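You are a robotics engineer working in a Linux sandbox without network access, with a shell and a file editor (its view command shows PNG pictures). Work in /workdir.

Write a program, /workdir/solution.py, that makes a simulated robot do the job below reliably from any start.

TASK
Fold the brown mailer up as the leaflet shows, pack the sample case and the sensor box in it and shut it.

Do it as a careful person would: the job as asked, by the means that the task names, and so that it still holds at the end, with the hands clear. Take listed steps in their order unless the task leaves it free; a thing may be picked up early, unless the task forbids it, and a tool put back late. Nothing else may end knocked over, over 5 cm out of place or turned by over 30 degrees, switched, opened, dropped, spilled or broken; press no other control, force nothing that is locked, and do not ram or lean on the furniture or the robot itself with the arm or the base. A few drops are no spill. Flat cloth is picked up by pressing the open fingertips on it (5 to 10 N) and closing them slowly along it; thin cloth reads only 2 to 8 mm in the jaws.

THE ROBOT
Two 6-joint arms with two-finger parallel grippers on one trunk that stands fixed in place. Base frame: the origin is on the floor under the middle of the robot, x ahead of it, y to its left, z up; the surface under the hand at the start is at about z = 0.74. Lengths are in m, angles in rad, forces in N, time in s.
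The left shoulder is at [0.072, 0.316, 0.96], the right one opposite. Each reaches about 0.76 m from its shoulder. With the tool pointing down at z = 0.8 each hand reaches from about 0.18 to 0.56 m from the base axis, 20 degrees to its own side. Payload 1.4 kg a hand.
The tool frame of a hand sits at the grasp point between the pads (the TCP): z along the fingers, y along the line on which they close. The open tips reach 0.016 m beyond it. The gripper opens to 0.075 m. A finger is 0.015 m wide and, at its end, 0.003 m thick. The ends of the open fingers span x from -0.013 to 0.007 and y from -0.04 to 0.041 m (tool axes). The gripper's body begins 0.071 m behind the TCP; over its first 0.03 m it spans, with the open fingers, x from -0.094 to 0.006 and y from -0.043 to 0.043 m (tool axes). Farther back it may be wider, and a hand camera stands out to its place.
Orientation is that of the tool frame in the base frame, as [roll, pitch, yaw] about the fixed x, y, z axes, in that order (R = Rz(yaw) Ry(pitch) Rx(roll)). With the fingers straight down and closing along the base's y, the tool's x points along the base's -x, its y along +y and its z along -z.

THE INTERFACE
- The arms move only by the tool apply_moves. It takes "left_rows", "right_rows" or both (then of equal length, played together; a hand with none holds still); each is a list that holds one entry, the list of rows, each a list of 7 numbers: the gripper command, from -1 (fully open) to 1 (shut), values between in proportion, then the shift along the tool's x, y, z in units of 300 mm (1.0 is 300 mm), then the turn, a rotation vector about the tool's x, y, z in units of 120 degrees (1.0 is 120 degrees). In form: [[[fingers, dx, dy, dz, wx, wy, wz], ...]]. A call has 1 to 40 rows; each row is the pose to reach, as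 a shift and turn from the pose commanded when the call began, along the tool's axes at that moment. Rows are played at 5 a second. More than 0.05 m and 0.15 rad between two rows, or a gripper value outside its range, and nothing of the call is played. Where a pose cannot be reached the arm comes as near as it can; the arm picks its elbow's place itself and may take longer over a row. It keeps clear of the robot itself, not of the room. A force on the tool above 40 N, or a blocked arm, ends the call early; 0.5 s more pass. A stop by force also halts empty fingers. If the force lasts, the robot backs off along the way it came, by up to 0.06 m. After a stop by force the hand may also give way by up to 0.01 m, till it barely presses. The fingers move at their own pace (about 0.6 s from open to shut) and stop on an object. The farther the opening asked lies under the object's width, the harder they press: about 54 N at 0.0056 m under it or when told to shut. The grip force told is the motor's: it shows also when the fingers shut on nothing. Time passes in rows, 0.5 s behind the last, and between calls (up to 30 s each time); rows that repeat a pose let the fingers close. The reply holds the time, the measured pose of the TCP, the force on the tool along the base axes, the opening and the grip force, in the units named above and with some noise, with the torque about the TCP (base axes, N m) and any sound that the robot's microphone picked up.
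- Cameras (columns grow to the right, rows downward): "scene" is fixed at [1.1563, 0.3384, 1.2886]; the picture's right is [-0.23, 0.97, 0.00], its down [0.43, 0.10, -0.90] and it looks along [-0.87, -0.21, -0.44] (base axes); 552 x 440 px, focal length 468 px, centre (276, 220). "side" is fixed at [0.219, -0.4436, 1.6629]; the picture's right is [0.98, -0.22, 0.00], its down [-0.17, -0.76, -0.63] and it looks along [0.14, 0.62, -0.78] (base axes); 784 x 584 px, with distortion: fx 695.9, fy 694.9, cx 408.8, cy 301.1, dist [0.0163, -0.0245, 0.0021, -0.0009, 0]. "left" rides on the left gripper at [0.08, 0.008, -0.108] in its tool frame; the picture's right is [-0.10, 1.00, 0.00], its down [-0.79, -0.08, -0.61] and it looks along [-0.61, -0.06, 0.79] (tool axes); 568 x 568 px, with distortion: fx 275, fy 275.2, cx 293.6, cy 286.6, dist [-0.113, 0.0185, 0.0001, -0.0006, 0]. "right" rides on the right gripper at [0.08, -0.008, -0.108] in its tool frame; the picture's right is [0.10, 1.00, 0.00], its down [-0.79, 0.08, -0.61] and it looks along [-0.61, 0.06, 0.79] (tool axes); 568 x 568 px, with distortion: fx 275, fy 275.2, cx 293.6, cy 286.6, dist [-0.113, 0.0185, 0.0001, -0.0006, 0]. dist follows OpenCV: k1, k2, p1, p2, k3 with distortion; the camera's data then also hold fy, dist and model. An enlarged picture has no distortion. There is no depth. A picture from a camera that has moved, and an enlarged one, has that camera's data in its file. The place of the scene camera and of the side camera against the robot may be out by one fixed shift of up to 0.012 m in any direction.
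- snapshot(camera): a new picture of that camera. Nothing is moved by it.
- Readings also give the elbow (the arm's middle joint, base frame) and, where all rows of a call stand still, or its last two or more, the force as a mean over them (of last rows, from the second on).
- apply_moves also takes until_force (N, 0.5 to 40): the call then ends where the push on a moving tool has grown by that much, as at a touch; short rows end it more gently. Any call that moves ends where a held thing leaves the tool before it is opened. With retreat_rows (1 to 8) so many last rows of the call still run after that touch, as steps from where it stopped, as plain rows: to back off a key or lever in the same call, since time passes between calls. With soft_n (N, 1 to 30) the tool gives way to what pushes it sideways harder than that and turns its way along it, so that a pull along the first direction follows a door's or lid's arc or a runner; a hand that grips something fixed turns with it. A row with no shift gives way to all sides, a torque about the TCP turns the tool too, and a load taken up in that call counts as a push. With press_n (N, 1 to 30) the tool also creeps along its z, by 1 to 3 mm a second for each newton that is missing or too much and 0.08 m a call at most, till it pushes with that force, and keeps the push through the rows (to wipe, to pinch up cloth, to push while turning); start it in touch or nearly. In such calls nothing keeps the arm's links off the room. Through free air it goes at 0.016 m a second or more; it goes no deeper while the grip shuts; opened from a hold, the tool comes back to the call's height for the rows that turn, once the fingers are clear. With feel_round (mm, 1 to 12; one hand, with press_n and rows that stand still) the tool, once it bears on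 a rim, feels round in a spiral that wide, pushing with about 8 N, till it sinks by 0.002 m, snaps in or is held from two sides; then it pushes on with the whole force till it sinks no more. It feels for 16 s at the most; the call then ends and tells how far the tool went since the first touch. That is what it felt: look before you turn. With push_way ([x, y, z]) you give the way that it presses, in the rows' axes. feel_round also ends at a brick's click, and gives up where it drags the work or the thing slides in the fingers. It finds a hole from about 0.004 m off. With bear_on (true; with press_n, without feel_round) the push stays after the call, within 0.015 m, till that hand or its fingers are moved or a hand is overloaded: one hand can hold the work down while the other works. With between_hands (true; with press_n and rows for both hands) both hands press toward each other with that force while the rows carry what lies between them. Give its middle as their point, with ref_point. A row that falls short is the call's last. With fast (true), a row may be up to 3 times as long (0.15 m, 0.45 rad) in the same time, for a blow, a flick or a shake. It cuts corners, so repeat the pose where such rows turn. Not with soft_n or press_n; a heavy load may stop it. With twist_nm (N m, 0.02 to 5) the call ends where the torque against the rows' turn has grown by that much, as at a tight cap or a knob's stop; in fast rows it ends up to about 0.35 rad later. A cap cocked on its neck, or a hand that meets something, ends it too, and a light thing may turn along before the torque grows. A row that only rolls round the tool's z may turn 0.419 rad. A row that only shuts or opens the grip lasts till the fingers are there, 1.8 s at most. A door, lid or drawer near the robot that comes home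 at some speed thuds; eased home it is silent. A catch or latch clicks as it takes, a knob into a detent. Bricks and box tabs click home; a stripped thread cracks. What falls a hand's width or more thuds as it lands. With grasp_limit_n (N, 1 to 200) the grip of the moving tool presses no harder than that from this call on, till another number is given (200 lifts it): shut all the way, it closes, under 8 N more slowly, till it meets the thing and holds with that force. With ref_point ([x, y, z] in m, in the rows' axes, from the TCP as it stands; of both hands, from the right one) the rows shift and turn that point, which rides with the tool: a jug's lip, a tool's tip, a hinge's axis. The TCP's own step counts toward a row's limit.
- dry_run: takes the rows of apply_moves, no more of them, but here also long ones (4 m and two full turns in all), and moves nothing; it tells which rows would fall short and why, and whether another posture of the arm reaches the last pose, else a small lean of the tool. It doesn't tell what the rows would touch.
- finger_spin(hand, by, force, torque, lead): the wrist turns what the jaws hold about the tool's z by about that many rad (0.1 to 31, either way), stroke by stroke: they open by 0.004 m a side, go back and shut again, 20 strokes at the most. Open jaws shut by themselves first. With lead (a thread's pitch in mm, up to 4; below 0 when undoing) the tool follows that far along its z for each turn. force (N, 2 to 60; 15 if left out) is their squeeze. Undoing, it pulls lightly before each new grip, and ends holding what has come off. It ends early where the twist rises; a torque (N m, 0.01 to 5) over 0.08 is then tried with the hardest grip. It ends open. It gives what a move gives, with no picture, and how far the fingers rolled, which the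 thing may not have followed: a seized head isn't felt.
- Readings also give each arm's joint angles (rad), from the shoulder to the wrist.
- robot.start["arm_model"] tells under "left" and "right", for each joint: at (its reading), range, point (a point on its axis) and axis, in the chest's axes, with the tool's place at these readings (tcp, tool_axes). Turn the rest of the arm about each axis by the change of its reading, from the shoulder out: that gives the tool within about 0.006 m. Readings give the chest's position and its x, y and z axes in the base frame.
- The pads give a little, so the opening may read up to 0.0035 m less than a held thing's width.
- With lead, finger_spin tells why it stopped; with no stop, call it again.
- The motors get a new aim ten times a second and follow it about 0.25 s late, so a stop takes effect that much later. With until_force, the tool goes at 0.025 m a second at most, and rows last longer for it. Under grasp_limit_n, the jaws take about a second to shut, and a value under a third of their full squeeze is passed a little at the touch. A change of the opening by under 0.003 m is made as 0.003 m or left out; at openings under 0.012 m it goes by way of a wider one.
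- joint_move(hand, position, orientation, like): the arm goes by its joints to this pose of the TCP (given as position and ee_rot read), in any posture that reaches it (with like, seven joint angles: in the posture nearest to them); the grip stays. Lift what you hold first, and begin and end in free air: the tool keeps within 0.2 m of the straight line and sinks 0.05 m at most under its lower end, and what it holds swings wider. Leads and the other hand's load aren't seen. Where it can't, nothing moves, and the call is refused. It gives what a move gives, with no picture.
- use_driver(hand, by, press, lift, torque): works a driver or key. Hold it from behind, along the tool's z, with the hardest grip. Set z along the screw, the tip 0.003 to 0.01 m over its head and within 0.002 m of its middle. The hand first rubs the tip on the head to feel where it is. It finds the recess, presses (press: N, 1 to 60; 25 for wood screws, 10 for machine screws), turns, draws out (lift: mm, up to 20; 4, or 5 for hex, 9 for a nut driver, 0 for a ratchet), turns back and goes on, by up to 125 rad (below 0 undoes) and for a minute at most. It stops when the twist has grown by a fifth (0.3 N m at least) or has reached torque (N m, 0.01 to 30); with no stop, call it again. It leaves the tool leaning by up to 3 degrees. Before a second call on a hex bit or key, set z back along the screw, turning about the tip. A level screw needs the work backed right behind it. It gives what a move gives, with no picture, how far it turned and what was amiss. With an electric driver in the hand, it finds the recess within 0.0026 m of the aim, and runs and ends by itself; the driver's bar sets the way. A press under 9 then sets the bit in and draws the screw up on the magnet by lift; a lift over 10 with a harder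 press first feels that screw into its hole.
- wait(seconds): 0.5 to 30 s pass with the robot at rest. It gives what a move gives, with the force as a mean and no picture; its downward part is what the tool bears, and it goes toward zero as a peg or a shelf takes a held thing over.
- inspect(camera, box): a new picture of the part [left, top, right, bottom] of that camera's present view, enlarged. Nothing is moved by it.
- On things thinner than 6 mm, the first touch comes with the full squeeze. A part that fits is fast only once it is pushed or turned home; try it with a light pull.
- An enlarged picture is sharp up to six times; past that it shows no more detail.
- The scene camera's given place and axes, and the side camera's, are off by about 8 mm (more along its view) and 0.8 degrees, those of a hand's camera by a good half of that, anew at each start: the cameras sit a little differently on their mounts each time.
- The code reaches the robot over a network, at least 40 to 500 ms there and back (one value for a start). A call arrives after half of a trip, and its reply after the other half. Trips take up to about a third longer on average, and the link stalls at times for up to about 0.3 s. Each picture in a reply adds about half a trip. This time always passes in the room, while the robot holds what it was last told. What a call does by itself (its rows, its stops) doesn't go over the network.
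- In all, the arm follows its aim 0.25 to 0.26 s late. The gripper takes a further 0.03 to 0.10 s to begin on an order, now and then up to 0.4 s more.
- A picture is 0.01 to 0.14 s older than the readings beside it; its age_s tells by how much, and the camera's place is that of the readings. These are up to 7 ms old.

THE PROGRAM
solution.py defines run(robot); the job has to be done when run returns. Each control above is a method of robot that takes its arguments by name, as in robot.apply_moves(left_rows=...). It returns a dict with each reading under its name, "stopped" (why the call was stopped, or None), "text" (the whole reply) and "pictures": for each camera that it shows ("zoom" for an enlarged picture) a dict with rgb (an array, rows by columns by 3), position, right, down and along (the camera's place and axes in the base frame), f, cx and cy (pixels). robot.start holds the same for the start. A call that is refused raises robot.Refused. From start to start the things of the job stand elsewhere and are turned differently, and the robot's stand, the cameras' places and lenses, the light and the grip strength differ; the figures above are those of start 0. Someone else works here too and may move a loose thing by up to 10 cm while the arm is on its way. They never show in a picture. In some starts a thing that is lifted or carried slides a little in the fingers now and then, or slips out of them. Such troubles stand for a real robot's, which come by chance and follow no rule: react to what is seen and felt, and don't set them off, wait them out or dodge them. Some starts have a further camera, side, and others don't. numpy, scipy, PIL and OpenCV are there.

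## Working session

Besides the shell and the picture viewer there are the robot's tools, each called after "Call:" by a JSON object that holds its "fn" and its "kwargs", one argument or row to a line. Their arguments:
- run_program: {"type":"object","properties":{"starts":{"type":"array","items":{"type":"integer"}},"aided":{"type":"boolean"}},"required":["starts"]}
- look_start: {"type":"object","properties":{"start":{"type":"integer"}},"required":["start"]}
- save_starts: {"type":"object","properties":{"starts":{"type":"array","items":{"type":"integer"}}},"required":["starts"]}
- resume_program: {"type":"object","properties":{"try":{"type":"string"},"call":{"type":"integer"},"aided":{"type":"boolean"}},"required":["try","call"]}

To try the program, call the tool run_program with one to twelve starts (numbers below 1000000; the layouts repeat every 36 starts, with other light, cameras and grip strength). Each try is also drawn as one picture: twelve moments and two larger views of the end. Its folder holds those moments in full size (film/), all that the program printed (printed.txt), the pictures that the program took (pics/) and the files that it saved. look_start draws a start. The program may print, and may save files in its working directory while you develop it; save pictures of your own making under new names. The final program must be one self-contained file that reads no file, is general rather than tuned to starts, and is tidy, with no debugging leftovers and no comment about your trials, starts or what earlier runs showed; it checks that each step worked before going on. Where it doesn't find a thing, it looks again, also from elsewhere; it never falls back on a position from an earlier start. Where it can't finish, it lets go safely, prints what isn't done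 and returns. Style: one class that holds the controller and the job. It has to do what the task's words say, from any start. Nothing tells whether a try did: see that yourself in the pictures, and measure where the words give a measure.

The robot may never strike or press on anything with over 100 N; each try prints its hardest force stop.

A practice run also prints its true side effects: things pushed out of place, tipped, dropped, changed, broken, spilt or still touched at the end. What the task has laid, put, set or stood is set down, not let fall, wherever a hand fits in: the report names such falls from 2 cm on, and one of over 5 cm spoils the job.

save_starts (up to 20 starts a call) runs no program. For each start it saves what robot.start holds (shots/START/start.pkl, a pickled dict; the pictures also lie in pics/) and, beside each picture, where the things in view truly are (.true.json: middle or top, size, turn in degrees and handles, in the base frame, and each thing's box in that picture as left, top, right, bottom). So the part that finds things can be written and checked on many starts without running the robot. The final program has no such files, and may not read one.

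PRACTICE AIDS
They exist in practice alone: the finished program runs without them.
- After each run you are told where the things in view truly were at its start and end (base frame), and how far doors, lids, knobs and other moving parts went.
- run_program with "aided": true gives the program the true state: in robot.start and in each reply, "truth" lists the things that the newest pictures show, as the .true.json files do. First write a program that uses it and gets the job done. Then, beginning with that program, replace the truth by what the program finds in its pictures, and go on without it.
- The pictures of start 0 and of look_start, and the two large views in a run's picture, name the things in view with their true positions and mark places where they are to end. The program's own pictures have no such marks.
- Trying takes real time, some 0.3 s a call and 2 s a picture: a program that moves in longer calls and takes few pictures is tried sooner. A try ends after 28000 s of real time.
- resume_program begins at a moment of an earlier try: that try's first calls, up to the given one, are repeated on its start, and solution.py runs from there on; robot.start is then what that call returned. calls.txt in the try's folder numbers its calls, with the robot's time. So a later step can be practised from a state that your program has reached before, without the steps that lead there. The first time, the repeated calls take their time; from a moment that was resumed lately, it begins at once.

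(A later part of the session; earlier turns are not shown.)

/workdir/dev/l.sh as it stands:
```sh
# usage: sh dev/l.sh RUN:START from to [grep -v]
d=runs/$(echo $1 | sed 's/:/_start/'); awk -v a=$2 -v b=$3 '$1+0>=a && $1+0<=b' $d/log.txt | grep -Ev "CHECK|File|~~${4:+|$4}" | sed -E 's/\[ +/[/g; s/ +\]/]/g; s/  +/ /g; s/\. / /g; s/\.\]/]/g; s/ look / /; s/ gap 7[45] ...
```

```bash
cd /workdir && cat src/e_walls.py
```

```text
    # ------------------------------------------------------------ the walls

    def crank(self, wall, goal, x=None):
        """With the right hand on its ear, turn the front or back wall up to an angle, bringing the mailer to x.

        The lower the ear lies, the more upright and the farther out the fingers come in, to miss the side wall.
        The mailer is moved late, when the lid has risen clear of what stands behind it.
        """
        def way(pinch):
            return [pinch(*angles) for angles in np.linspace(start, (ear_to, goal), 9)[1:]]

        def poses():
            return self.toward(x, 8, 3) if x else [self.box] * 8

        def entry(pinch, back):
            low = np.clip(66 - self.value(ear), 0, 22)
            return self.shifted(pinch(ear_from + low, start[1], 56, back), low * np.array([1.6, 0, -0.4]))

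        ear, (ear_from, ear_to, *spot) = (wall + ' ear', RIGHT), (80, 73, 38, 35) if goal < 70 else (75, 91, 30, 43)
        start = ear_from, self.value(wall)
        pinches = [self.by_ear(ear, lean_by, 1, *spot) for lean_by in range(-40, 60, 3)]
        pinch = self.choose((pinch for pinch in pinches if from_table(pinch(ear_to, goal)[0]) > 6), lambda pinch: {RIGHT: [
            entry(pinch, 30 if wall == 'front' else 18), entry(pinch, 0), pinch(*start),
            *self.along(way(pinch), poses())[3::4]]}, np.inf)
        if pinch is None and goal > 80 and start[1] < 26:
            self.crease_wall(wall, 76)
            return self.crank(wall, goal, x)
        if pinch is None:
            raise RuntimeError(f'the {wall} wall is out of reach')
        self.face(RIGHT, entry(pinch, 30))
        self.take(RIGHT, entry(pinch, 0), pinch(*start, 44), pinch(*start))
        self.haul({RIGHT: way(pinch)}, poses(), push={RIGHT: -5 * Z}, late=True, step=8)
        self.rep(RIGHT,'top')
        self.expect({wall: goal}, 4)
        return pinch

    def crease_wall(self, wall, goal, x=None):
        """Bend the front or back wall up so that it stays raised, and leave the mailer at x."""
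        rest = 0.55 * goal - (10 if wall == 'back' else 5)
        if x:
            if self.value(wall) > 0.6 * rest and abs(self.value('mailer')[0] - x) < 12:
                return
            self.retire(LEFT)
        pinch = self.crank(wall, goal, x)
        self.go(RIGHT, *[pinch(*angles) for angles in np.linspace((73, goal), (85, rest), 4)[1:3]], step=10, hold=0)
        self.release(RIGHT, pinch(85, rest + 2), back=30)
        self.expect({wall: rest}, 4)
        self.expect({(wall + ' ear', RIGHT): 64})
        self.retire(RIGHT)
        self.sight(RIGHT, {}, {wall: 0})
        if self.value(wall) < 0.6 * rest:
            raise RuntimeError(f'the {wall} wall does not stay up')

    def level(self):
        """Press down the floor of a blank that has tipped onto its lid."""
        hold = self.holder(LEFT, [self.rest(RIGHT)], aside=0)
        if hold is None:
            raise RuntimeError('the blank is out of reach')
        self.travel(LEFT, self.shifted(hold, 90 * Z))
        self.go(LEFT, hold, step=4, hold=0)
        self.press(LEFT, -4 * Z, hold=6)
        self.believe('tilt', 0, 0.01)
        self.ease_off(LEFT, 90)
        self.retire(LEFT)
        self.doubt('mailer', NUDGED)
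        self.sight(LEFT)

    def raise_front(self):
        """Get a finger under the front wall, sweep it up, pinch it, and so bring the mailer to its place."""
        def arc(angle, radius, tilt, z):
            (cos, sin), (ahead, out) = polar(angle), polar(tilt)
            R = frame((-0.27, out, -ahead), X)
            return self.at((72, -66.5 - radius * cos, radius * sin + z), R, OPEN, TIP - np.sign(R[1, 1]) * OPEN / 2 * Y)

        def pinch(angle, gap=0):
            waypoint = self.pinching('front', {'front': angle}, (72, -99.5), (-0.27, 1), (1, 0), gap)
            return self.shifted(waypoint, folded('front', {'front': angle})[:3, 2] * max(gap / 2 - 1.5, 0))

        def entry():
            if self.value('front') > 35:
                return arc(35, 80, 10, 50), arc(35, 78, 25, 15), arc(30, 70, 25, 2), arc(28, 55, 25, 2), arc(25, 45, 25, 2)
            return arc(0, 72, 10, 70), arc(0, 72, 25, 25), arc(0, 70, 25, 6), arc(0, 55, 25, 6), arc(10, 50, 25, 4)

        hold = self.holder(LEFT, [entry()[2], arc(65, 42, 25, 2), pinch(93)], aside=0)
        if hold is None:
            raise RuntimeError('the front wall is out of reach')
        self.approach({LEFT: self.shifted(hold, 25 * Z), RIGHT: entry()[0]})
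        self.bear_down(LEFT, hold, 25)
        self.doubt('mailer', NUDGED / 2)
        self.sight(RIGHT)
        self.go(RIGHT, *entry()[1:3], step=12, hold=0)
        self.go(RIGHT, *entry()[3:], step=6, hold=0)
        self.go(RIGHT, arc(25, 42, 25, 2), arc(35, 42, 25, 2), step=6, push=(0, 3, 3), hold=0)
        self.peek(RIGHT,'swept')
        self.go(RIGHT, *[arc(angle, 42, 25, 2) for angle in (45, 55, 65)], step=6, push=(0, 5, 2.5))
        self.peek(RIGHT,'swept')
        self.go(RIGHT, *[pinch(65, gap) for gap in (60, 45, 30, 15, 0)], step=4, hold=3)
        self.peek(RIGHT,'pinch')
        self.check_pinch(RIGHT)
        self.go(RIGHT, *map(pinch, (75, 85, 93)), step=6, push=(0, 2, -6))
        self.peek(RIGHT,'up')
        self.trim[RIGHT] = self.lag(RIGHT) * Z
        self.go(RIGHT, pinch(97), push=-3 * Z)
        self.ease_off(LEFT, 90)
        self.expect({'front': 92}, 3)
        self.expect({('front ear', s): 84 for s in SIDES})
        self.haul({RIGHT: [pinch(97)] * 2}, self.toward(self.tray_x, 2), step=8)
        self.peek(RIGHT,'hauled')
        self.settle(RIGHT, (1, 1, 0), 18)
        self.go(RIGHT, pinch(97), push=-10 * Z, hold=3)
        self.peek(RIGHT,'hauled')

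    def straddle(self, s, height=0, roll=0, gap=68):
        """The waypoint at which the slanted edges of the open fingers lie across the top of a side of the mailer."""
        R = about(X, roll) @ lean(-s * X, 30 * s)
        return self.at((107 * s, -gap / 2 - 2, 60 + height), R, gap, np.array([-28, -np.sign(R[1, 1]) * (gap / 2 + 2), -11]))

    def stand_walls(self):
        """Stand the front and back walls up; the left hand keeps them so by bearing on their ears.

        It comes down from inside, the way that the side wall under it yields. At the end it spreads
        its fingers a little, so that the walls don't lean into the way of the other side wall.
        """
        self.raise_front()
        self.travel(LEFT, self.straddle(LEFT, 70, 14))
        self.sight(LEFT)
        self.go(LEFT, self.shifted(self.straddle(LEFT, 42, 14), 40 * X), hold=0)
        self.go(LEFT, self.straddle(LEFT, 12, 14), step=8)
        self.rep(LEFT,'over')
        self.settle(LEFT, (1, 1, 0))
        self.go(LEFT, self.straddle(LEFT, 0, 14), step=4, hold=0)
        self.press(LEFT, -12 * Z)
        self.rep(LEFT,'press')
        self.grip(RIGHT, 50, push=NO_PUSH)
        self.go(RIGHT, self.by(RIGHT, (25, 0, 70)))
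        self.doubt('front', 4)
        self.crank('back', 91)
        self.go(LEFT, self.straddle(LEFT), turn=2.3, push=-24 * Z, hold=3)
        self.rep(LEFT,'both')
        self.grip(RIGHT, 24, hold=4, push=NO_PUSH)
        self.go(RIGHT, self.by(RIGHT, (0, -5, 50)), self.at((125, -10, 150), lean(TOWARD_ROBOT, 10, -20), 24), step=15)
        self.grip(LEFT, OPEN)
        self.expect({'front': 89, 'back': 90}, 2)
        self.expect({ear: 84 for ear in EARS})
        for panel in TOP:
            self.doubt(panel, 3)
        self.sight(RIGHT)
        if min(self.value('front'), self.value('back')) < 83:
            raise RuntimeError('the walls do not stand')

    def astride(self, s, x, z, tilt, gap):
        """The waypoint that has the inner fingertip at x, z over a side of the mailer, the wrist tilted outward."""
        R = frame((-s * polar(tilt)[1], 0.34, -polar(tilt)[0]), TOWARD_ROBOT)
        return self.at((s * x, -12, z), R, gap, TIP - np.sign(s * R[0, 1]) * gap / 2 * Y)

    def rolled(self, s):
        """Whether a side wall has been rolled before and has kept its bend."""
        return self.value(('ridge', s)) + self.value(('inner', s)) > 50

    def roll_side(self, s):
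        """Turn a side wall up and roll its inner half over the ears; a slanted finger presses the ridge down."""
        def finger(*where):
            return self.astride(s, *where)

        def on_wall(outer, fold, tilt, gap, off=1):
            x, _, z = carried(folded(('inner', s), side_wall(s, outer, fold)), (198 * s, 0, -off))
            return finger(s * x, z, tilt, gap)

        self.face(s, finger(215, 170, 20, 45))
        if self.value(('outer', s)) < 20:
            raise RuntimeError(f'the {NAME[s]} side wall has been pressed flat')
        if not self.rolled(s):
            self.go(s, finger(225, 90, 42, 45), step=30, hold=0)
            self.go(s, on_wall(self.value(('outer', s)), 7, 42, 45, 8), step=15, hold=0)
            self.go(s, on_wall(65, 10, 42, 45), on_wall(80, 14, 45, 48), on_wall(91, 20, 48, 50), step=8)
            self.rep(s,'upright')
            self.go(s, *[on_wall(91, fold, 55, 52) for fold in (28, 36, 45)], step=6, push=(-3 * s, 0, -4))
        else:
            self.go(s, finger(125, 140, 42, OPEN), finger(118, 85, 42, OPEN), hold=0)
            self.go(s, finger(95, 86, 42, OPEN), finger(56, 102, 42, OPEN), step=8)
            self.peek(s,'upright')
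            self.go(s, finger(80, 70, 55, 56), step=6, push=(-3 * s, 0, -2))
        self.peek(s,'level')
        self.go(s, finger(86, 60, 58, 52), step=4, push=(-3 * s, 0, -5), hold=0)
        self.press(s, (-4 * s, 0, -14))
        self.peek(s,'ridge')
        self.go(s, finger(86, 57, 30, 44), finger(86, 48, 5, 36), step=5, push=(-s, 0, -5), hold=0)
        self.peek(s,'past')
        self.go(s, finger(84, 26, 0, 39), step=4, push=-4 * Z)
        self.rep(s,'deep')

    def push_tabs(self, s):
        """Squeeze a rolled side wall together, and bear down with a grip so light that the pads drag its tabs home."""
        self.go(s, self.astride(s, 89, 26, 0, 31), self.astride(s, 93, 26, 0, 23), self.astride(s, 105, 26, 0, 0),
                step=30, hold=5, push=NO_PUSH)
        for _ in range(4):
            self.grip(s, 0, hold=5, grasp_limit_n=16)
            self.note('grip',self.read_gap(s),self.reply[NAME[s]+'_finger_force'])
            if self.read_gap(s) < 9.8 and self.reply[NAME[s] + '_finger_force'] < 25:
                break
            self.grip(s, self.read_gap(s) + 5, hold=2, grasp_limit_n=200)
            self.grip(s, 0, hold=5)
        self.heard, height = '', self.fingertip(s)[2]
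        for force, squeeze in ((24, 16), (34, 16), (34, 10)):
            if 'click' not in self.heard and self.fingertip(s)[2] > height - 12:
                self.go(s, self.by(s), push=(4 * s, force / 4, -force), hold=5, grasp_limit_n=squeeze)
                self.peek(s,force); self.note(self.reply[NAME[s]+'_force'],self.reply[NAME[s]+'_finger_force'],self.fingertip(s)[2])
        self.go(s, self.astride(s, 105, self.fingertip(s)[2], 0, 0), push=NO_PUSH, hold=2)
        self.grip(s, 30, grasp_limit_n=200)
        self.go(s, self.astride(s, 90, 95, 0, 30), hold=0)

    def seat(self, s):
        """Bear down on a rolled side wall, which presses its tabs home and holds the mailer."""
        self.travel(s, self.straddle(s, 40, gap=64), self.straddle(s, 22, gap=64))
        self.go(s, self.straddle(s, 8, gap=64), step=5, hold=0)
        self.press(s, -26 * Z, hold=4)
        self.peek(s,'seat'); self.note(self.reply[NAME[s]+'_force'])

    def unseat(self, s):
        self.press(s, NO_PUSH)
        self.go(s, self.by(s, (0, -10, 50)), self.by(s, (40 * s, -20, 100)))

    def latch(self, s):
        """Roll a side wall in and lock it, while the other hand holds the mailer."""
        for _ in range(3):
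            self.roll_side(s)
            self.push_tabs(s)
            self.expect(side_wall(s, 90, 90), 3)
            self.expect({(ear, s): 90 for ear in ('front ear', 'back ear')}, 1)
            for panel in TOP:
                self.doubt(panel, 2)
            self.seat(s)
            self.unseat(s)
            self.sight(s, {}, side_wall(s, 48, 54))
            if self.value(('outer', s)) > 80:
                held = {name: angle for name, angle in TRAY.items() if name[-1] != -s}
                self.locked.update(held)
                return self.expect(held, 0.5)
        raise RuntimeError(f'the {NAME[s]} side wall does not stay locked')

    def fold_tray(self):
        """Stand the front and back walls up, and lock the side walls over their ears."""
        if not self.locked:
            if self.value('tilt') > 8:
                self.level()
            if self.value('front') < 35:
                if not self.lies_at(self.wall_x, 10):
                    self.place_blank()
                self.crease_wall('back', 63, self.wall_x)
                self.crease_wall('front', 42, self.wall_x)
            elif not self.lies_at(self.tray_x + 5, 2.5):
                self.crease_wall('back', 88, self.tray_x + 5)
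            for s in SIDES:
                if self.value(('outer', s)) < 47 and not self.rolled(s):
                    self.crease(('outer', s))
            for s in SIDES:
                self.ease_off(s)
            self.stand_walls()
            self.latch(RIGHT)
        self.seat(RIGHT)
        self.press(RIGHT, -17 * Z)
        if self.push[LEFT].any():
            self.unseat(LEFT)
        self.latch(LEFT)
        self.unseat(RIGHT)
```

```bash
cd /workdir && cat src/d_job.py
```

```text
    # ------------------------------------------------------------ finding things

    def attempt(self, what, act, tries=4):
        """Do a step, and after a mishap let go, find the mailer again and repeat it."""
        for tried in range(tries):
            try:
                if tried:
                    self.let_go()
                    self.find_mailer()
                return act()
            except RuntimeError as mishap:
                self.mishap(mishap)
                if tried == tries - 1:
                    raise
                print(f'Trying again to {what}: {mishap}.')

    def let_go(self):
        """Set down what is carried, open the fingers a little, draw both hands back and take them out of the way."""
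        if self.load:
            self.lift(95)
            self.park()
        for s in SIDES:
            if self.headroom(s, *self.by(s)) < 25:
                self.grip(s, max(self.gap[s], min(self.read_gap(s) + 14, OPEN)), push=NO_PUSH, grasp_limit_n=200)
                self.go(s, self.by(s, (0, 0, 15), back=50))
        for s in sorted(SIDES, key=lambda t: self.route(t, *self.rest(t, self.gap[t]))[1]):
            self.retire(s)

    def overview(self, sides=SIDES, aside=0):
        """Pictures of the whole table."""
        pictures = []
        for s in sides:
            for eye, target, roll in (((330, -400, 380), (470, -500, 0), -40), ((270, -300, 380), (380, -350, 0), 40),
                                      ((330, -200, 380), (470, 100, 0), 40), ((330, -200, 380), (470, -50, 0), -40)):
                eye, target = np.multiply(eye, (1, s, 1)), np.multiply(target, (1, s, 1))
                self.travel(s, self.viewpoint(s, eye - aside * (X / 2 + Z), target, s * roll))
                pictures.append(self.shoot(s))
            self.retire(s)
        return pictures

    def search(self, thing, pictures, middle, spread):
        table = cv2.morphologyEx(self.table, cv2.MORPH_CLOSE, np.ones((19, 19), 'u1')) if thing in ITEMS else None
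        return hunt(self.views(pictures), marks(thing, self.scene), middle, spread, table)

    def sight(self, s, *guesses, picture=None):
        """Look, and insist that the mailer is seen."""
        seen = self.look(s, *guesses, picture=picture)
        if seen['mailer'] < 0.47:
            raise RuntimeError('the mailer is not where it was')
        return seen

    def find_mailer(self):
        """Look the table over, and find where the mailer has got to and how it is folded."""
        for aside in (0, 60):
            pictures, state, cov = self.overview(aside=aside), self.state.copy(), self.cov.copy()
            place, _ = self.search('mailer', pictures, self.value('mailer'), (160, 160, 60))
            pictures = self.clearest(pictures, planar(*place))[:3]
            self.refold(pictures, [self.value('mailer'), place])
            if np.mean([self.look(picture['hand'], picture=picture)['mailer'] for picture in pictures]) > 0.55:
                return
            self.state, self.cov = state, cov
        raise RuntimeError('cannot find the mailer')

    def clearest(self, pictures, box):
        """Pictures in the order of how much they show of the blank at a pose."""
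        return sorted(pictures, key=lambda picture: -shade(self.views([picture]), 'card', carried(box, OUTLINE))[1].sum())

    def survey(self):
        """Find the flat blank, the items, and the free part of the table."""
        self.let_go()
        pictures = [picture for s in SIDES for picture in self.find_blank(s)]
        self.table = table_map(self.views(pictures), self.box)
        x, y, _ = TABLE_CELLS.transpose(2, 0, 1)
        self.depth = min(x[(self.table < 8) & (abs(y) < 150) & (x > 600)], default=900) + 4
        self.note('depth',self.depth)
        for item in ITEMS:
            self.find_item(item, pictures)

    def find_blank(self, s):
        """Find the flat blank with a hand whose flaws are not known yet, and learn them roughly."""
        for aside in (0, 40, 80):
            pictures, state, cov = self.overview([s], aside), self.state.copy(), self.cov.copy()
            place, _ = self.search('blank', pictures, (420, 50, 0), (260, 400, 180))
            self.believe('mailer', place, (30, 30, 5))
            if min([self.look(s, picture=picture)['mailer'] for picture in self.clearest(pictures, self.box)][:2]) > 0.6:
                self.attempt('measure the hands against the blank', lambda: self.calibrate(s))
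                return pictures
            self.state, self.cov = state, cov
        raise RuntimeError('cannot find the mailer')

    def calibrate(self, s):
        """Look at the flat blank in varied postures, to learn where the hand and its camera truly are."""
        rng, middle, offers = np.random.default_rng(), carried(self.box, (0, 60, 0)), []
        for _ in range(3000):
            R = lean(np.r_[polar(rng.uniform(0, 360)), 0], rng.uniform(-35, 5), -s * rng.uniform(-10, 40))
            sight = R @ unit(TIP - self.mount[s][:3, 3] + 15 * X)
            T = pose(R, middle - sight * rng.uniform(230, 330) - R @ self.mount[s][:3, 3])
            if self.spare({s: [(T, OPEN)]}) > 24 and self.headroom(s, T, OPEN) > 30:
                offers.append((T, inverse(s, T)))
            if len(offers) == 50:
                break
        visited, pictures = [self.joints(s)], []
        while len(pictures) < min(8, len(offers)):
            T, q = max(offers, key=lambda offer: np.linalg.norm(offer[1] - visited, axis=1).min())
            self.travel(s, (T, OPEN))
            visited.append(q)
            pictures.append(self.shoot(s))
            self.sight(s, picture=pictures[-1])
            if len(pictures) >= 3 and self.find_fingertips(s, pictures):
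                self.note('calibrated',len(pictures))
                return self.retire(s)
        raise RuntimeError('the fingertips did not show')

    def find_item(self, item, pictures=()):
        for aside in (None, 0, 40, 80)[not pictures:]:
            pictures = pictures if aside is None else self.overview(aside=aside)
            place, score = self.search(item, pictures, (480, 50, 0), (350, 680, 180))
            self.note(item,place,score)
            if score > 0.55:
                return self.believe(item, (*place, 0), (6, 6, 6, 0.01))
        raise RuntimeError('cannot find the ' + item)

    # ------------------------------------------------------------ handling the items

    def grasps(self, item):
        """Ways to take an item across its width, as hand and tool pose in the item's frame, the upright first."""
        ways = grid(SIDES, SIDES, (0, 12, -12, 24, -24, 36, -36), (0, 6, -6), (0, 15, -15, 30, -30))
        for s, flip, along, across, offset in sorted(ways, key=lambda w: abs(w[2:]) @ (1, 3, 0.7)):
            R = lean(flip * X, along, across)
            low = (ITEMS[item][1] / 2 + 10) * abs(R[2, 1]) + 6 * abs(R[2, 0])
            yield int(s), pose(R, np.array([offset, 0, max(5, 2 + low)]) - R @ TIP)

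    def grasp(self, item, upright=False):
        """The best grasp within reach for an item where it lies, or None."""
        place = planar(*self.value(item))
        for s, hold in self.grasps(item):
            if upright and hold[2, 2] > -0.999:
                return None
            if all(self.reachable(s, pose(p=z * Z) @ place @ hold, OPEN, 18) for z in (0, 45)):
                return s, hold
        return None

    def still_there(self, s, item):
        """Look at an item from close by; if it has been moved, find it again."""
        before = self.value(item)
        self.doubt(item, (5, 5, 4, 0))
        if (self.look(s)[item] or 0) > 0.6:
            return np.linalg.norm(self.value(item) - before) < 12
        place, score = self.search(item, [self.shoot(s)], before[:3], (130, 130, 180))
        self.note(item,'near',place,score)
        self.believe(item, (*place, 0), (6, 6, 6, 0.01)) if score > 0.55 else self.find_item(item)
        return False

    def rake(self, item):
        """Draw an item that lies too far off nearer, with the shut fingertips pressed on its top."""
        def room(pull):
            corners = footprint(item, pose(p=pull) @ planar(*place))
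            return min(20, from_things(np.c_[corners, np.zeros((6, 2))], placed(self.scene))[:len(PANELS)].min())

        def raking(tilt, roll):
            R = lean(about(Z, roll) @ home, *tilt * home[:2])
            return [(pose(R, top + shift - R @ TIP), 0) for shift in (40 * Z, 0, pull)]

        place = self.value(item)
        top = np.r_[place[:2], ITEMS[item][2] + 4]
        s = min(SIDES, key=lambda t: np.linalg.norm(SHOULDER[t] - top))
        home = unit((SHOULDER[s] - top) * (1, 1, 0))
        pull = max((100 * about(Z, turn) @ home for turn in (0, 20, -20, 40, -40)), key=room)
        way = self.choose(itertools.starmap(raking, itertools.product((25, 35, 45, 55, 65), (90, -90))), lambda way: {s: way})
        if way is None:
            raise RuntimeError(f'the {item} is out of reach')
        self.travel(s, way[0])
        if self.still_there(s, item):
            shift = pose(p=(self.value(item) - place)[:3] * (1, 1, 0))
            self.bear_down(s, (shift @ way[1][0], 0), 4)
            self.go(s, (shift @ way[2][0], 0), step=7)
            self.rep(s,'raked')
            self.ease_off(s)
            self.believe(item, self.value(item) + np.r_[pull, 0], (10, 10, 10, 0.01))
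            self.still_there(s, item)

    def pick(self, item, upright=False):
        """Grasp an item; the load is then the hand, the item and the tool's pose in the item's frame."""
        for _ in range(6):
            way = self.grasp(item, upright) or self.grasp(item)
            if way is None:
                self.rake(item)
                continue
            s, hold = way
            if self.headroom(-s, *self.by(-s)) < 60:
                self.retire(-s)
            self.travel(s, (pose(p=45 * Z) @ planar(*self.value(item)) @ hold, OPEN))
            if self.still_there(s, item) and self.reachable(s, planar(*self.value(item)) @ hold, OPEN, 9):
                T = planar(*self.value(item)) @ hold
                self.go(s, (pose(p=28 * Z) @ T, OPEN), (T, OPEN), step=7, hold=2)
                self.grip(s, 0, hold=6, grasp_limit_n=12)
                self.rep(s,'grasp')
                if self.holds(s, item):
                    self.load = s, item, hold
                    return self.forget(item)
                self.grip(s, OPEN, grasp_limit_n=200)
                self.go(s, self.by(s, (0, 0, 45)))
        raise RuntimeError('cannot grasp the ' + item)

    def holds(self, s, item):
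        return abs(self.read_gap(s) - ITEMS[item][1]) < 6

    def carry(self, *way, **options):
        s, item, _ = self.load
        self.go(s, *[(T, 0) for T in way], **options)
        if not self.holds(s, item):
            self.unload(OPEN)
            self.go(s, self.by(s, (0, 0, 60)))
            self.retire(s)
            self.find_item(item)
            raise RuntimeError(f'the {item} slipped out')

    def lift(self, height):
        """Bring the load straight up or down to a height above the table."""
        s, _, hold = self.load
        self.carry(pose(p=(height - (self.aim(s) @ np.linalg.inv(hold))[2, 3]) * Z) @ self.aim(s), step=10)

    def unload(self, gap):
        self.grip(self.load[0], gap, hold=4, push=NO_PUSH, grasp_limit_n=200)
        self.load = None

    def slide_plan(self, goal):
        """Poses of the blank on its way to a goal; a long turn is made where the table has most room."""
        now = self.value('mailer')
        turn = wrapped(goal[2] - now[2])
        start, end = (carried(planar(*place), PIVOT)[:2] for place in (now, goal))
        stops = [np.r_[start, now[2]], np.r_[end, now[2] + turn]]
        if abs(turn) > 35:
            middle = min(end[0], self.depth - 295), end[1]
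            first = min(np.linalg.norm(middle - start) / 5, abs(turn) - 30) * np.sign(turn)
            stops[1:1] = np.r_[middle, now[2] + first], np.r_[middle, now[2] + turn - 25 * np.sign(turn)]
        path = [stops[0], *[p for a, b in zip(stops[:-1], stops[1:])
                            for p in np.linspace(a, b, int(abs((b - a) / (25, 25, 7)).max()) + 2)[1:]]]
        return [planar(*place) @ pose(p=-PIVOT) for place in path]

    def spare_place(self, item):
        """A function that tells how far a place for an item is from the mailer's way and from the table's edge."""
        outline = np.vstack([OUTLINE, grid((-200, 200), (-95, 95), [0])])
        swept = np.vstack([carried(T, outline)[:, :2] for T in self.slide_plan((self.flat_x, 0, -90))]
                          + [grid(range(260, 500, 20), (-265, 265))])

        def spare(place):
            corners = footprint(item, planar(*place))
            return np.linalg.norm(swept[:, None] - corners, axis=2).min(), sample(self.table, table_cell(corners)).min()

        return spare

    def swing(self, s, start, end):
        """Tool poses from one to another, turning the way that the wrist allows, without a dip."""
        way = [forward(s, q)[0] for q in np.linspace(inverse(s, start), inverse(s, end), 7)]
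        return [pose(T[:3, :3], p) for T, p in zip(way, np.linspace(start[:3, 3], end[:3, 3], 7))]

    def park(self):
        """Set the lifted load down out of the mailer's way, where it can be taken with an upright hand."""
        s, item, hold = self.load
        here = self.aim(s)
        up = pose(p=(here @ np.linalg.inv(hold))[2, 3] * Z)
        places = grid(range(240, 600, 20), -s * np.arange(240, 560, 15), range(0, 360, 30))
        room = np.array([*map(self.spare_place(item), places)])
        far = np.linalg.norm(places[:, :2] - SHOULDER[s][:2], axis=1)
        merit = np.minimum(np.minimum(room[:, 0], 3 * room[:, 1] - 30), 65) - np.maximum(far - 420, 0) / 2
        turned = abs(wrapped(places[:, 2] - flat(here @ np.linalg.inv(hold))[2]))
        merit -= np.linalg.norm(places[:, :2] - here[:2, 3], axis=1) / 40 + turned / 30
        for place in places[np.argsort(-merit)]:
            T = planar(*place) @ hold
            if self.reachable(s, T, 50) and all(self.reachable(s, P, 50) for P in self.swing(s, here, up @ T)[2::2]):
                break
        self.note('park',place)
        self.carry(*self.swing(s, here, up @ T))
        self.carry(pose(p=-Z) @ T, step=5)
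        self.unload(OPEN)
        self.believe(item, (*place, 0), (6, 6, 6, 0.01))
        self.go(s, self.by(s, (0, 0, 60)))
        if (self.look(s)[item] or 0) < 0.5:
            self.find_item(item)
        self.retire(s)

    def clear_away(self):
        for least, item in itertools.product((35, 15), ITEMS):
            if self.spare_place(item)(self.value(item))[0] < least or not self.grasp(item, upright=True):
                self.pick(item)
                self.lift(30)
                self.park()

    @property
    def flat_x(self):
        """How far from the robot the flat blank is worked on: its lid must stay short of what stands behind."""
        return max(np.clip(self.depth - 332, 325, 390), self.depth - 440)

    @property
    def standoff(self):
        """How much farther off the mailer must lie because the right hand reads nearer to the robot than it is."""
        T = pose(lean(-Y, -25, -15), (280, -80, 35))
        true, read = (from_body(RIGHT, balls(RIGHT, posture(RIGHT, T), OPEN)) for posture in (inverse, self.readings))
        return np.clip(true - read + self.caution - 12, 0, 30)

    @property
    def wall_x(self):
        """How far from the robot the front wall is raised."""
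        return max(390 + self.standoff, self.flat_x)

    @property
    def tray_x(self):
        """How far from the robot the side walls are rolled: the floor must lie wholly on the table."""
        return max(365 + self.standoff, self.depth - 464)

    @property
    def lid_x(self):
        """How far from the robot the lid is shut."""
        return 410 + self.standoff
```

```bash
cd /workdir && cat src/f_pack.py src/g_shut.py src/z_end.py
```

```text
    # ------------------------------------------------------------ packing

    def place_tray(self, x):
        """If the folded mailer has been shifted, take it between the two hands and slide it back."""
        def beside(s, off):
            return self.at((s * (111 + off), -15, 22), lean(camera, s * tilt), 0)

        for _ in range(4):
            if self.lies_at(x, 4):
                return
            poses = self.toward(x, 8)
            for count, tilt, camera in itertools.product((8, 5, 3), (30, 15, 45), (-Y, Y)):
                ways = {s: [beside(s, 35), *self.along([beside(s, 0), beside(s, 35)], 2 * [poses[count - 1]])] for s in SIDES}
                if self.spare(ways) > 12:
                    break
            else:
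                raise RuntimeError('the mailer is out of reach')
            self.approach({s: self.shifted(beside(s, 35), 30 * Z) for s in SIDES})
            self.move({s: [beside(s, 30)] for s in SIDES}, hold=0)
            self.move({s: [beside(s, 0)] for s in SIDES}, {s: -4 * s * X for s in SIDES}, step=5, late=True, hold=2)
            before = self.box
            self.haul({s: [beside(s, 0)] * count for s in SIDES}, poses[:count], step=8)
            self.peek(RIGHT,'slid')
            self.move({s: [beside(s, 35)] for s in SIDES}, dict.fromkeys(SIDES, NO_PUSH))
            self.move({s: [self.by(s, back=50)] for s in SIDES}, hold=0)
            for item in ITEMS:
                T = np.linalg.inv(before) @ planar(*self.value(item))
                if (abs(T[:2, 3]) < (108, 66)).all():
                    self.believe(item, (*flat(self.box @ T), CARD), (5, 5, 4, 0.01))
            for s in SIDES:
                self.retire(s)
                self.sight(s)
        raise RuntimeError('the mailer does not come into place')

    def spans(self, item):
        """The least and the greatest x and y of an item in the mailer's frame."""
        corners = footprint(item, np.linalg.inv(self.box) @ planar(*self.value(item)))
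        return corners.min(0), corners.max(0)

    def inside(self, item):
        low, high = self.spans(item)
        return (low > (-103, -68)).all() and (high < (103, 68)).all()

    def check_tray(self, s):
        """Look into the mailer from above, and find again any item that should be there and isn't seen."""
        items = [item for item in ITEMS if self.inside(item)]
        self.travel(s, self.at((25 * s, -35, 105), lean(s * X, 5 * s, -18), OPEN))
        self.doubt('mailer', NUDGED / 2)
        for item in items:
            self.doubt(item, (3, 3, 3, 0))
        seen = self.sight(s)
        for item in items:
            if (seen[item] or 0) < 0.5:
                self.find_item(item)

    def lay(self, item, front, tilt, middle):
        """Lay an item in the mailer with its front edge first, the hand leaning clear of the lid."""
        self.pick(item, upright=True)
        self.lift(30)
        s, _, hold = self.load
        if hold[2, 2] > -0.999:
            return self.park()
        turned = planar(0, ITEMS[item][1] / 2, 0 if s * hold[0, 0] > 0 else 180) @ hold
        x = np.clip(middle + (item == 'sensor box') * 6 * s - turned[0, 3], -14, 14)

        def tilted(z, ahead=0, aside=0):
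            return self.box @ pose(about(X, tilt), (x + aside * s, front - ahead, CARD + z)) @ turned

        self.carry(*self.swing(s, self.aim(s), tilted(30, front + 45, 250)))
        self.carry(tilted(88, front + 45, 225), tilted(88, front + 30), tilted(60, 6), tilted(24))
        self.settle(s, (1, 1, 0))
        self.carry(tilted(1), step=4, push=-Z)
        self.rep(s,'down')
        self.unload(ITEMS[item][1] + 6)
        self.believe(item, (*flat(self.box @ planar(x, front + ITEMS[item][1] / 2, 0)), CARD), (4, 4, 3, 0.01))
        self.go(s, self.by(s, (0, -8, 46)), self.by(s, (0, -25, 100)), step=10, hold=0)
        self.check_tray(s)

    def nudge(self, s, item, back):
        """Push an item in the mailer toward the front wall, till its far edge is at y = back."""
        (left, _), (right, now) = self.spans(item)

        def behind(y, z):
            return self.at((np.clip((left + right) / 2, -25, 25), y, z), lean(s * X, 8 * s, -18), 0)

        self.go(s, behind(now - 10, 90), behind(now + 5, 50), behind(now + 13, 25), step=15)
        self.settle(s, (1, 1, 0))
        self.go(s, behind(now + 13, 11), behind(back + 7, 11), step=4, hold=2)
        self.settle(s, (0, 1, 0))
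        self.rep(s,'nudged')
        self.believe(item, (*flat(self.box @ planar((left + right) / 2, back - ITEMS[item][1] / 2, 0)), CARD), (3, 5, 4, 0.01))
        self.go(s, behind(back + 12, 40), behind(back - 10, 100), hold=0)
        self.check_tray(s)

    def draw_back(self, item):
        """Drag an item in the mailer away from the front wall, with the shut fingertips pressed on its top."""
        (left, front), (right, back) = self.spans(item)

        def above(y, z):
            return self.at(((left + right) / 2, (front + back) / 2 + y, CARD + ITEMS[item][2] + z), lean(-X, 0, -12), 0)

        self.retire(RIGHT)
        self.travel(LEFT, above(-20, 90))
        self.go(LEFT, above(0, 40), above(5, 14), step=15)
        self.settle(LEFT, (1, 1, 0))
        self.go(LEFT, above(5, 4), step=4, push=-3 * Z, hold=2)
        self.go(LEFT, above(20, 4), step=3, push=(0, 1.5, -3), hold=2)
        self.rep(LEFT,'drawn')
        self.believe(item, (*flat(self.box @ planar((left + right) / 2, (front + back) / 2 + 10, 0)), CARD), (3, 7, 4, 0.01))
        self.go(LEFT, above(15, 40), above(-10, 90), push=NO_PUSH, hold=0)
        self.doubt('mailer', NUDGED)
        self.check_tray(LEFT)

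    def stow(self, item, front, tilt, middle=0, back=68):
        for _ in range(6):
            if not self.inside(item):
                self.lay(item, front, tilt, middle)
            elif self.spans(item)[1][1] > back + 6:
                self.nudge(LEFT, item, back)
            else:
                self.note(item,*self.spans(item))
                return
        raise RuntimeError(f'the {item} does not come to lie in its place')

    def pack(self):
        """The sample case goes in front and the sensor box behind it, both clear of where the flaps will go."""
        self.place_tray(self.tray_x + 5)
        if not self.inside('sensor box') or not self.inside('sample case'):
            self.retire(RIGHT)
            self.stow('sample case', -25, 10, back=3)
            self.retire(LEFT)
            self.stow('sensor box', 15.5, 20, np.mean(self.spans('sample case'), 0)[0])
        for _ in range(3):
            self.note('case',*self.spans('sample case'))
            if self.spans('sample case')[0][1] < -57.5:
                self.draw_back('sample case')
        if not all(map(self.inside, ITEMS)):
            raise RuntimeError('the things are not both in the mailer')

    # ------------------------------------------------------------ the lid

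    def crease_flap(self):
        """Pinch the flap and bend it forward."""
        def pinch(angle, gap=0, back=0):
            angles = {**TRAY, 'lid': self.value('lid'), 'flap': angle}
            return self.pinching('flap', angles, (45, 299), (-0.5, -0.87), (1, 0), gap, back)

        for item in ITEMS:
            self.forget(item)
        start = self.value('flap')
        self.retire(LEFT)
        self.face(RIGHT, pinch(start, 56, 50))
        self.take(RIGHT, pinch(start, 56), pinch(start))
        self.go(RIGHT, *[self.shifted(pinch(start + (84 - start) * k), 25 * k * Y) for k in np.arange(1, 9) / 8],
                push=-4 * Z, step=8)
        self.peek(RIGHT,'top')
        bent = self.lag(RIGHT)[2] < 15
        self.state[SCENE][:3] = flat(self.box @ pose(p=15 * Y))
        self.doubt('mailer', NUDGED * 2)
        self.release(RIGHT, pinch(46), 40, 50)
        self.expect({'flap': 44 * bent}, 5)
        self.doubt('lid', 4)
        self.sight(RIGHT, {}, {'flap': 20}, {'flap': 0})
        if self.value('flap') < 30:
            raise RuntimeError('the flap does not stay bent')

    def by_wing(self, s, angle, lid, gap=0, back=0):
        """The waypoint for a hand that pinches a wing from its tip, its camera toward the lid's hinge."""
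        way = np.array([-s, -1]) * polar(37 + max(0, lid - 31))
        return self.pinching(('wing', s), {**TRAY, 'lid': lid, ('wing', s): angle}, (144 * s, 215.4), way, (0, -1), gap, back)

    def fold_wings(self):
        """Pinch both wings, fold them forward and lower the lid till they are between the side walls."""
        def now(gap=0, back=0):
            return {s: self.by_wing(s, self.value(('wing', s)), self.value('lid'), gap, back) for s in SIDES}

        self.approach(now(50, 45))
        self.doubt('mailer', NUDGED / 2)
        for s in SIDES:
            self.sight(s)
        self.move({s: [waypoint] for s, waypoint in now(50).items()}, step=12, hold=0)
        self.move({s: [waypoint] for s, waypoint in now().items()}, hold=4)
        for s in SIDES:
            self.rep(s,'pinch')
            self.check_pinch(s)
        stops = {s: np.linspace((self.value(('wing', s)), self.value('lid')), (94, 0), 10)[1:] for s in SIDES}
        self.haul({s: [self.by_wing(s, *stop) for stop in stops[s]] for s in SIDES}, self.toward(self.lid_x, 9), step=8)
        self.peek(RIGHT,'folded')
        self.move({s: [self.by_wing(s, 94, lid) for lid in range(7, 36, 7)] for s in SIDES},
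                  dict.fromkeys(SIDES, -2 * Z), step=6)
        self.peek(RIGHT,'lowered')
        self.go(RIGHT, self.by_wing(RIGHT, 91, 35, 14), hold=4, push=NO_PUSH)
        self.go(RIGHT, self.by_wing(RIGHT, 89, 32, 14, 36))
        self.expect({'lid': 31, **dict.fromkeys(WINGS, 90)}, 4)
        self.doubt('flap', 4)

    def on_flap(self, lid, flap, radius, tilt, off=0, x=-10, gap=0):
        """The waypoint with the right hand's nearer fingertip on the outside of the flap."""
        T, R = folded('flap', {**TRAY, 'lid': lid, 'flap': flap}), lean(X, 32, -tilt)
        return self.at(carried(T, (x, 261.3 + radius, -off)), R, gap, TIP + 4 * X - np.sign(R[1, 1]) * gap / 2 * Y)

    def on_lid(self, lid, radius, tilt, x, gap):
        """The waypoint with the right hand's farther fingertip on the outside of the lid."""
        T, R = folded('lid', {**TRAY, 'lid': lid}), lean(X, 32, -tilt)
        return self.at(carried(T, (x, 131.4 + radius, 0)), R, gap, TIP + 4 * X + np.sign(R[1, 1]) * (gap / 2 + 2) * Y)

    def lower_lid(self):
        """The right hand takes the lid over from the left and bends it down so far that it keeps the wings in."""
        def finger(lid, off=0):
            return self.on_flap(lid, self.value('flap') + 5, 15, 10, off)

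        self.go(RIGHT, self.by(RIGHT, (50, 0, 70), 0))
        self.travel(RIGHT, self.shifted(finger(self.value('lid'), 35), 75 * X))
        self.sight(RIGHT)
        lid = self.value('lid')
        self.go(RIGHT, finger(lid, 25), finger(lid, 10), hold=0)
        self.go(RIGHT, finger(lid + 1), step=4, push=-4 * Z, hold=2)
        self.peek(RIGHT,'on')
        self.go(LEFT, self.by_wing(LEFT, 92, lid, 16), hold=4, push=NO_PUSH)
        self.go(LEFT, self.by_wing(LEFT, 90, lid - 3, 16, 36), hold=0)
        self.go(LEFT, self.by(LEFT, (-70, 0, 15)))
        self.go(RIGHT, *map(finger, np.linspace(lid, 62, 6)[1:]), step=6, push=-2 * Z)
        self.peek(RIGHT,'down')
        self.go(RIGHT, self.by(RIGHT, 50 * Z), self.by(RIGHT, (75, 0, 60)), push=NO_PUSH)
        self.expect({'lid': 36, 'flap': 43}, 4)
        self.doubt('mailer', NUDGED)
        self.sight(RIGHT)

    def back_up(self):
        """Stand the left hand's fingers on the table against the back wall, so that the box cannot slide away."""
        R = lean(TOWARD_ROBOT, -40)
        self.travel(LEFT, self.at((-140, 105, 60), R, 0), self.at((-48, 92, 15), R, 0), step=25)
        self.go(LEFT, self.at((-48, 82, 6), R, 0), self.at((-48, 73, 5), R, 0), step=4)
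        self.settle(LEFT, (0, 1, 0))
        self.press(LEFT, -14 * Z)
        self.rep(LEFT,'backed')
        self.doubt('mailer', NUDGED)

    def tuck(self):
        """Straddle the flap's crease; one finger bends the flap in behind the front wall, the other lowers the lid."""
        def finger(lid, flap, radius=42, off=0):
            tilt = np.degrees(np.arcsin((radius * polar(flap)[1] + 3) / 54)) + lid - 90
            return self.on_flap(lid, flap, radius, max(8, tilt), off, -58, 52)

        self.back_up()
        self.sight(RIGHT)
        lid, flap = self.value('lid'), self.value('flap')
        self.travel(RIGHT, finger(lid, flap, off=25))
        self.go(RIGHT, finger(lid, flap, off=3), step=8)
        self.go(RIGHT, finger(lid + 4, 70), finger(lid + 6, 95), push=(0, 2.5, -1), step=4, hold=0)
        self.go(RIGHT, finger(lid + 10, 118), finger(52, 124), push=(0, 3.5, -2), step=4, hold=2)
        self.settle(RIGHT, (0, 1, 1))
        self.peek(RIGHT,'bent')
        if np.linalg.norm(self.lag(RIGHT)[1:]) > 12:
            raise RuntimeError('the flap does not bend in')
        self.go(RIGHT, finger(60, 124), finger(67, 121), finger(73, 118, 38), push=(0, 2.5, -5), step=4, hold=2)
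        self.settle(RIGHT, (0, 1, 1))
        self.peek(RIGHT,'in')
        self.go(RIGHT, self.on_lid(74, 78, 10, -58, 64), self.on_lid(78, 80, 0, -58, OPEN), push=-4 * Z, step=5)
        self.go(RIGHT, self.on_lid(90, 80, 0, -58, OPEN), push=-12 * Z, step=4, hold=3)
        self.peek(RIGHT,'pressed')
        self.lid_down = self.lag(RIGHT)[2] < 1
        self.ease_off(RIGHT)
        self.ease_off(LEFT, 5)
        self.go(LEFT, self.by(LEFT, (-20, 20, 10)), self.by(LEFT, (-90, 30, 60)))
        self.expect({'lid': 90, 'flap': 90}, 3)

    def press_lid(self):
        """Press home a lid whose flap is in."""
        lid = self.value('lid')
        self.travel(RIGHT, self.shifted(self.on_lid(lid, 105, 0, 0, 0), 30 * Z))
        self.go(RIGHT, *[self.on_lid(angle, 105, 0, 0, 0) for angle in (lid, 90)], push=-16 * Z, late=True, step=5, hold=4)
        self.peek(RIGHT,'pressed')
        self.lid_down = self.lag(RIGHT)[2] < 2
        self.ease_off(RIGHT)
        self.expect({'lid': 90, 'flap': 90}, 3)

    def shut(self):
        """Fold the wings and the flap, tuck them in, and see that the lid stays down."""
        if self.value('lid') < 65 or self.value('flap') < 80:
            self.place_tray(self.tray_x + 15 if min(map(self.value, WINGS)) < 75 else self.lid_x - 5)
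            if self.value('flap') < 30:
                self.crease_flap()
            if min(map(self.value, WINGS)) < 75:
                self.fold_wings()
                self.lower_lid()
            self.tuck()
        else:
            self.press_lid()
        for s in SIDES:
            self.retire(s)
        self.doubt('mailer', NUDGED)
        for s in SIDES:
            self.sight(s, {}, {'lid': 80, 'flap': 92}, {'lid': 70, 'flap': 35}, {'lid': 50, 'flap': 55})
        if not self.lid_down or self.value('lid') < 86 or self.value('flap') < 80:
            raise RuntimeError('the lid is not shut')

    # ------------------------------------------------------------ the job

    def work(self):
        steps = [('find the things', self.survey, 1), ('clear the things out of the way', self.clear_away, 4),
                 ('crease the blank', self.crease_blank, 6), ('fold the mailer up', self.fold_tray, 4),
                 ('pack the things', self.pack, 5), ('shut the lid', self.shut, 4)]
        try:
            while steps:
                self.attempt(*steps[0])
                del steps[0]
            print('The mailer is folded, packed and shut.')
        except (RuntimeError, self.robot.Refused) as mishap:
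            print(f'Stopped: {mishap}. Still to do:', ', '.join(what for what, *_ in steps) + '.')
            with contextlib.suppress(RuntimeError, self.robot.Refused):
                self.let_go()

def run(robot):
    Packer(robot).work()
```

```bash
cd /workdir && W=190 sh dev/l.sh 128:125 160 215; ls runs/128_start125 | head -30
```

```text
160 bend r err [1 -1.7 -3.2] rr:7 ri:7
161 pried r err [3.6 -1.9 -2.2] rr:19 ri:27
162 set r err [0.6 -4.7 -1.2] ri:8
163 swept r err [4.2 -0.1 0.7] rfe:110 rbe:110 ro:109 rr:12 ri:18
165 r 0.86 d[0.2 -0.1 0] box[412.5 2.8 -88.5] e[1.5 -0.2 0.5] ro=55(0.7) rr=4(-) ri=9(0.9) lbe=64!60(-)
165 == crease ('outer', -1)
170 r 0.79 d[0.5 0.5 0.1] box[412.2 3.1 -88.5] e[1.2 1.1 0.5] lfe=69!66(-) lbe=63!59(0.9)
175 l 0.95 d[-0.1 -0.2 -0.1] box[412.2 3 -88.6] e[1.2 1 0.4] lfe=65(1.0) lbe=63!59(-)
177 ease l err [0.2 -2.8 1.5] box[411 2 -89] lbe:59
178 lift l err [0.1 -2.6 -3] lbe:59
179 bend l err [-2.1 -2.8 -4.6] lbe:59 lr:7 li:7
180 pried l err [-4.7 -2.9 -3.1] lbe:59 lr:17 li:28
181 set l err [-0.4 -6.9 -1.1] lbe:59 li:8
182 swept l err [-1.7 -2.9 -1.4] lfe:111 lbe:112 lo:111 lr:11 li:19
184 l 0.85 d[-1.1 0.1 0] box[412.4 2.1 -88.5] e[1.4 1.1 0.5] ro=56!52(-) lbe=58(0.9) lo=56(0.9) lr=4(-) li=7!11(0.7)
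186 == stand_walls
192 r 0.84 d[0.4 1.1 -0] box[411.6 2.3 -88.6] e[0.6 1.3 0.4] ro=53(0.8) lfe=68(0.9) li=7!11(-)
196 swept r err [3.9 -12.2 -4.2] front:29 li:11
198 swept r err [4.4 -6.7 -1.2] box[413 2 -88] front:55 li:11
199 > stopped in row 15 (right hand): the arm was blocked; the commanded pose is now the measured one
199 STOP of 15 r last [56.8 14.2 140.8 -19.6 108.4 -39.5] read [57.1 14.9 141.4 -15.4 105.7 -41.8] off [-11.9 -22 -1.8]
199 MISHAP a hand met something: stopped in row 15 (right hand): the arm was blocked; the commanded pose is now the measured one ['f', 'fold_tray', 'f', 'stand_walls', 'raise_front', 'go', '
calls.txt
clear_away45.pkl
crease111.pkl
crease122.pkl
crease165.pkl
crease184.pkl
crease62.pkl
crease92.pkl
crease_blank124.pkl
film
film.png
log.txt
looks
mishap199.pkl
mishap239.pkl
mishap277.pkl
mishap315.pkl
pics
printed.txt
solution.py
survey34.pkl
work.pkl
```

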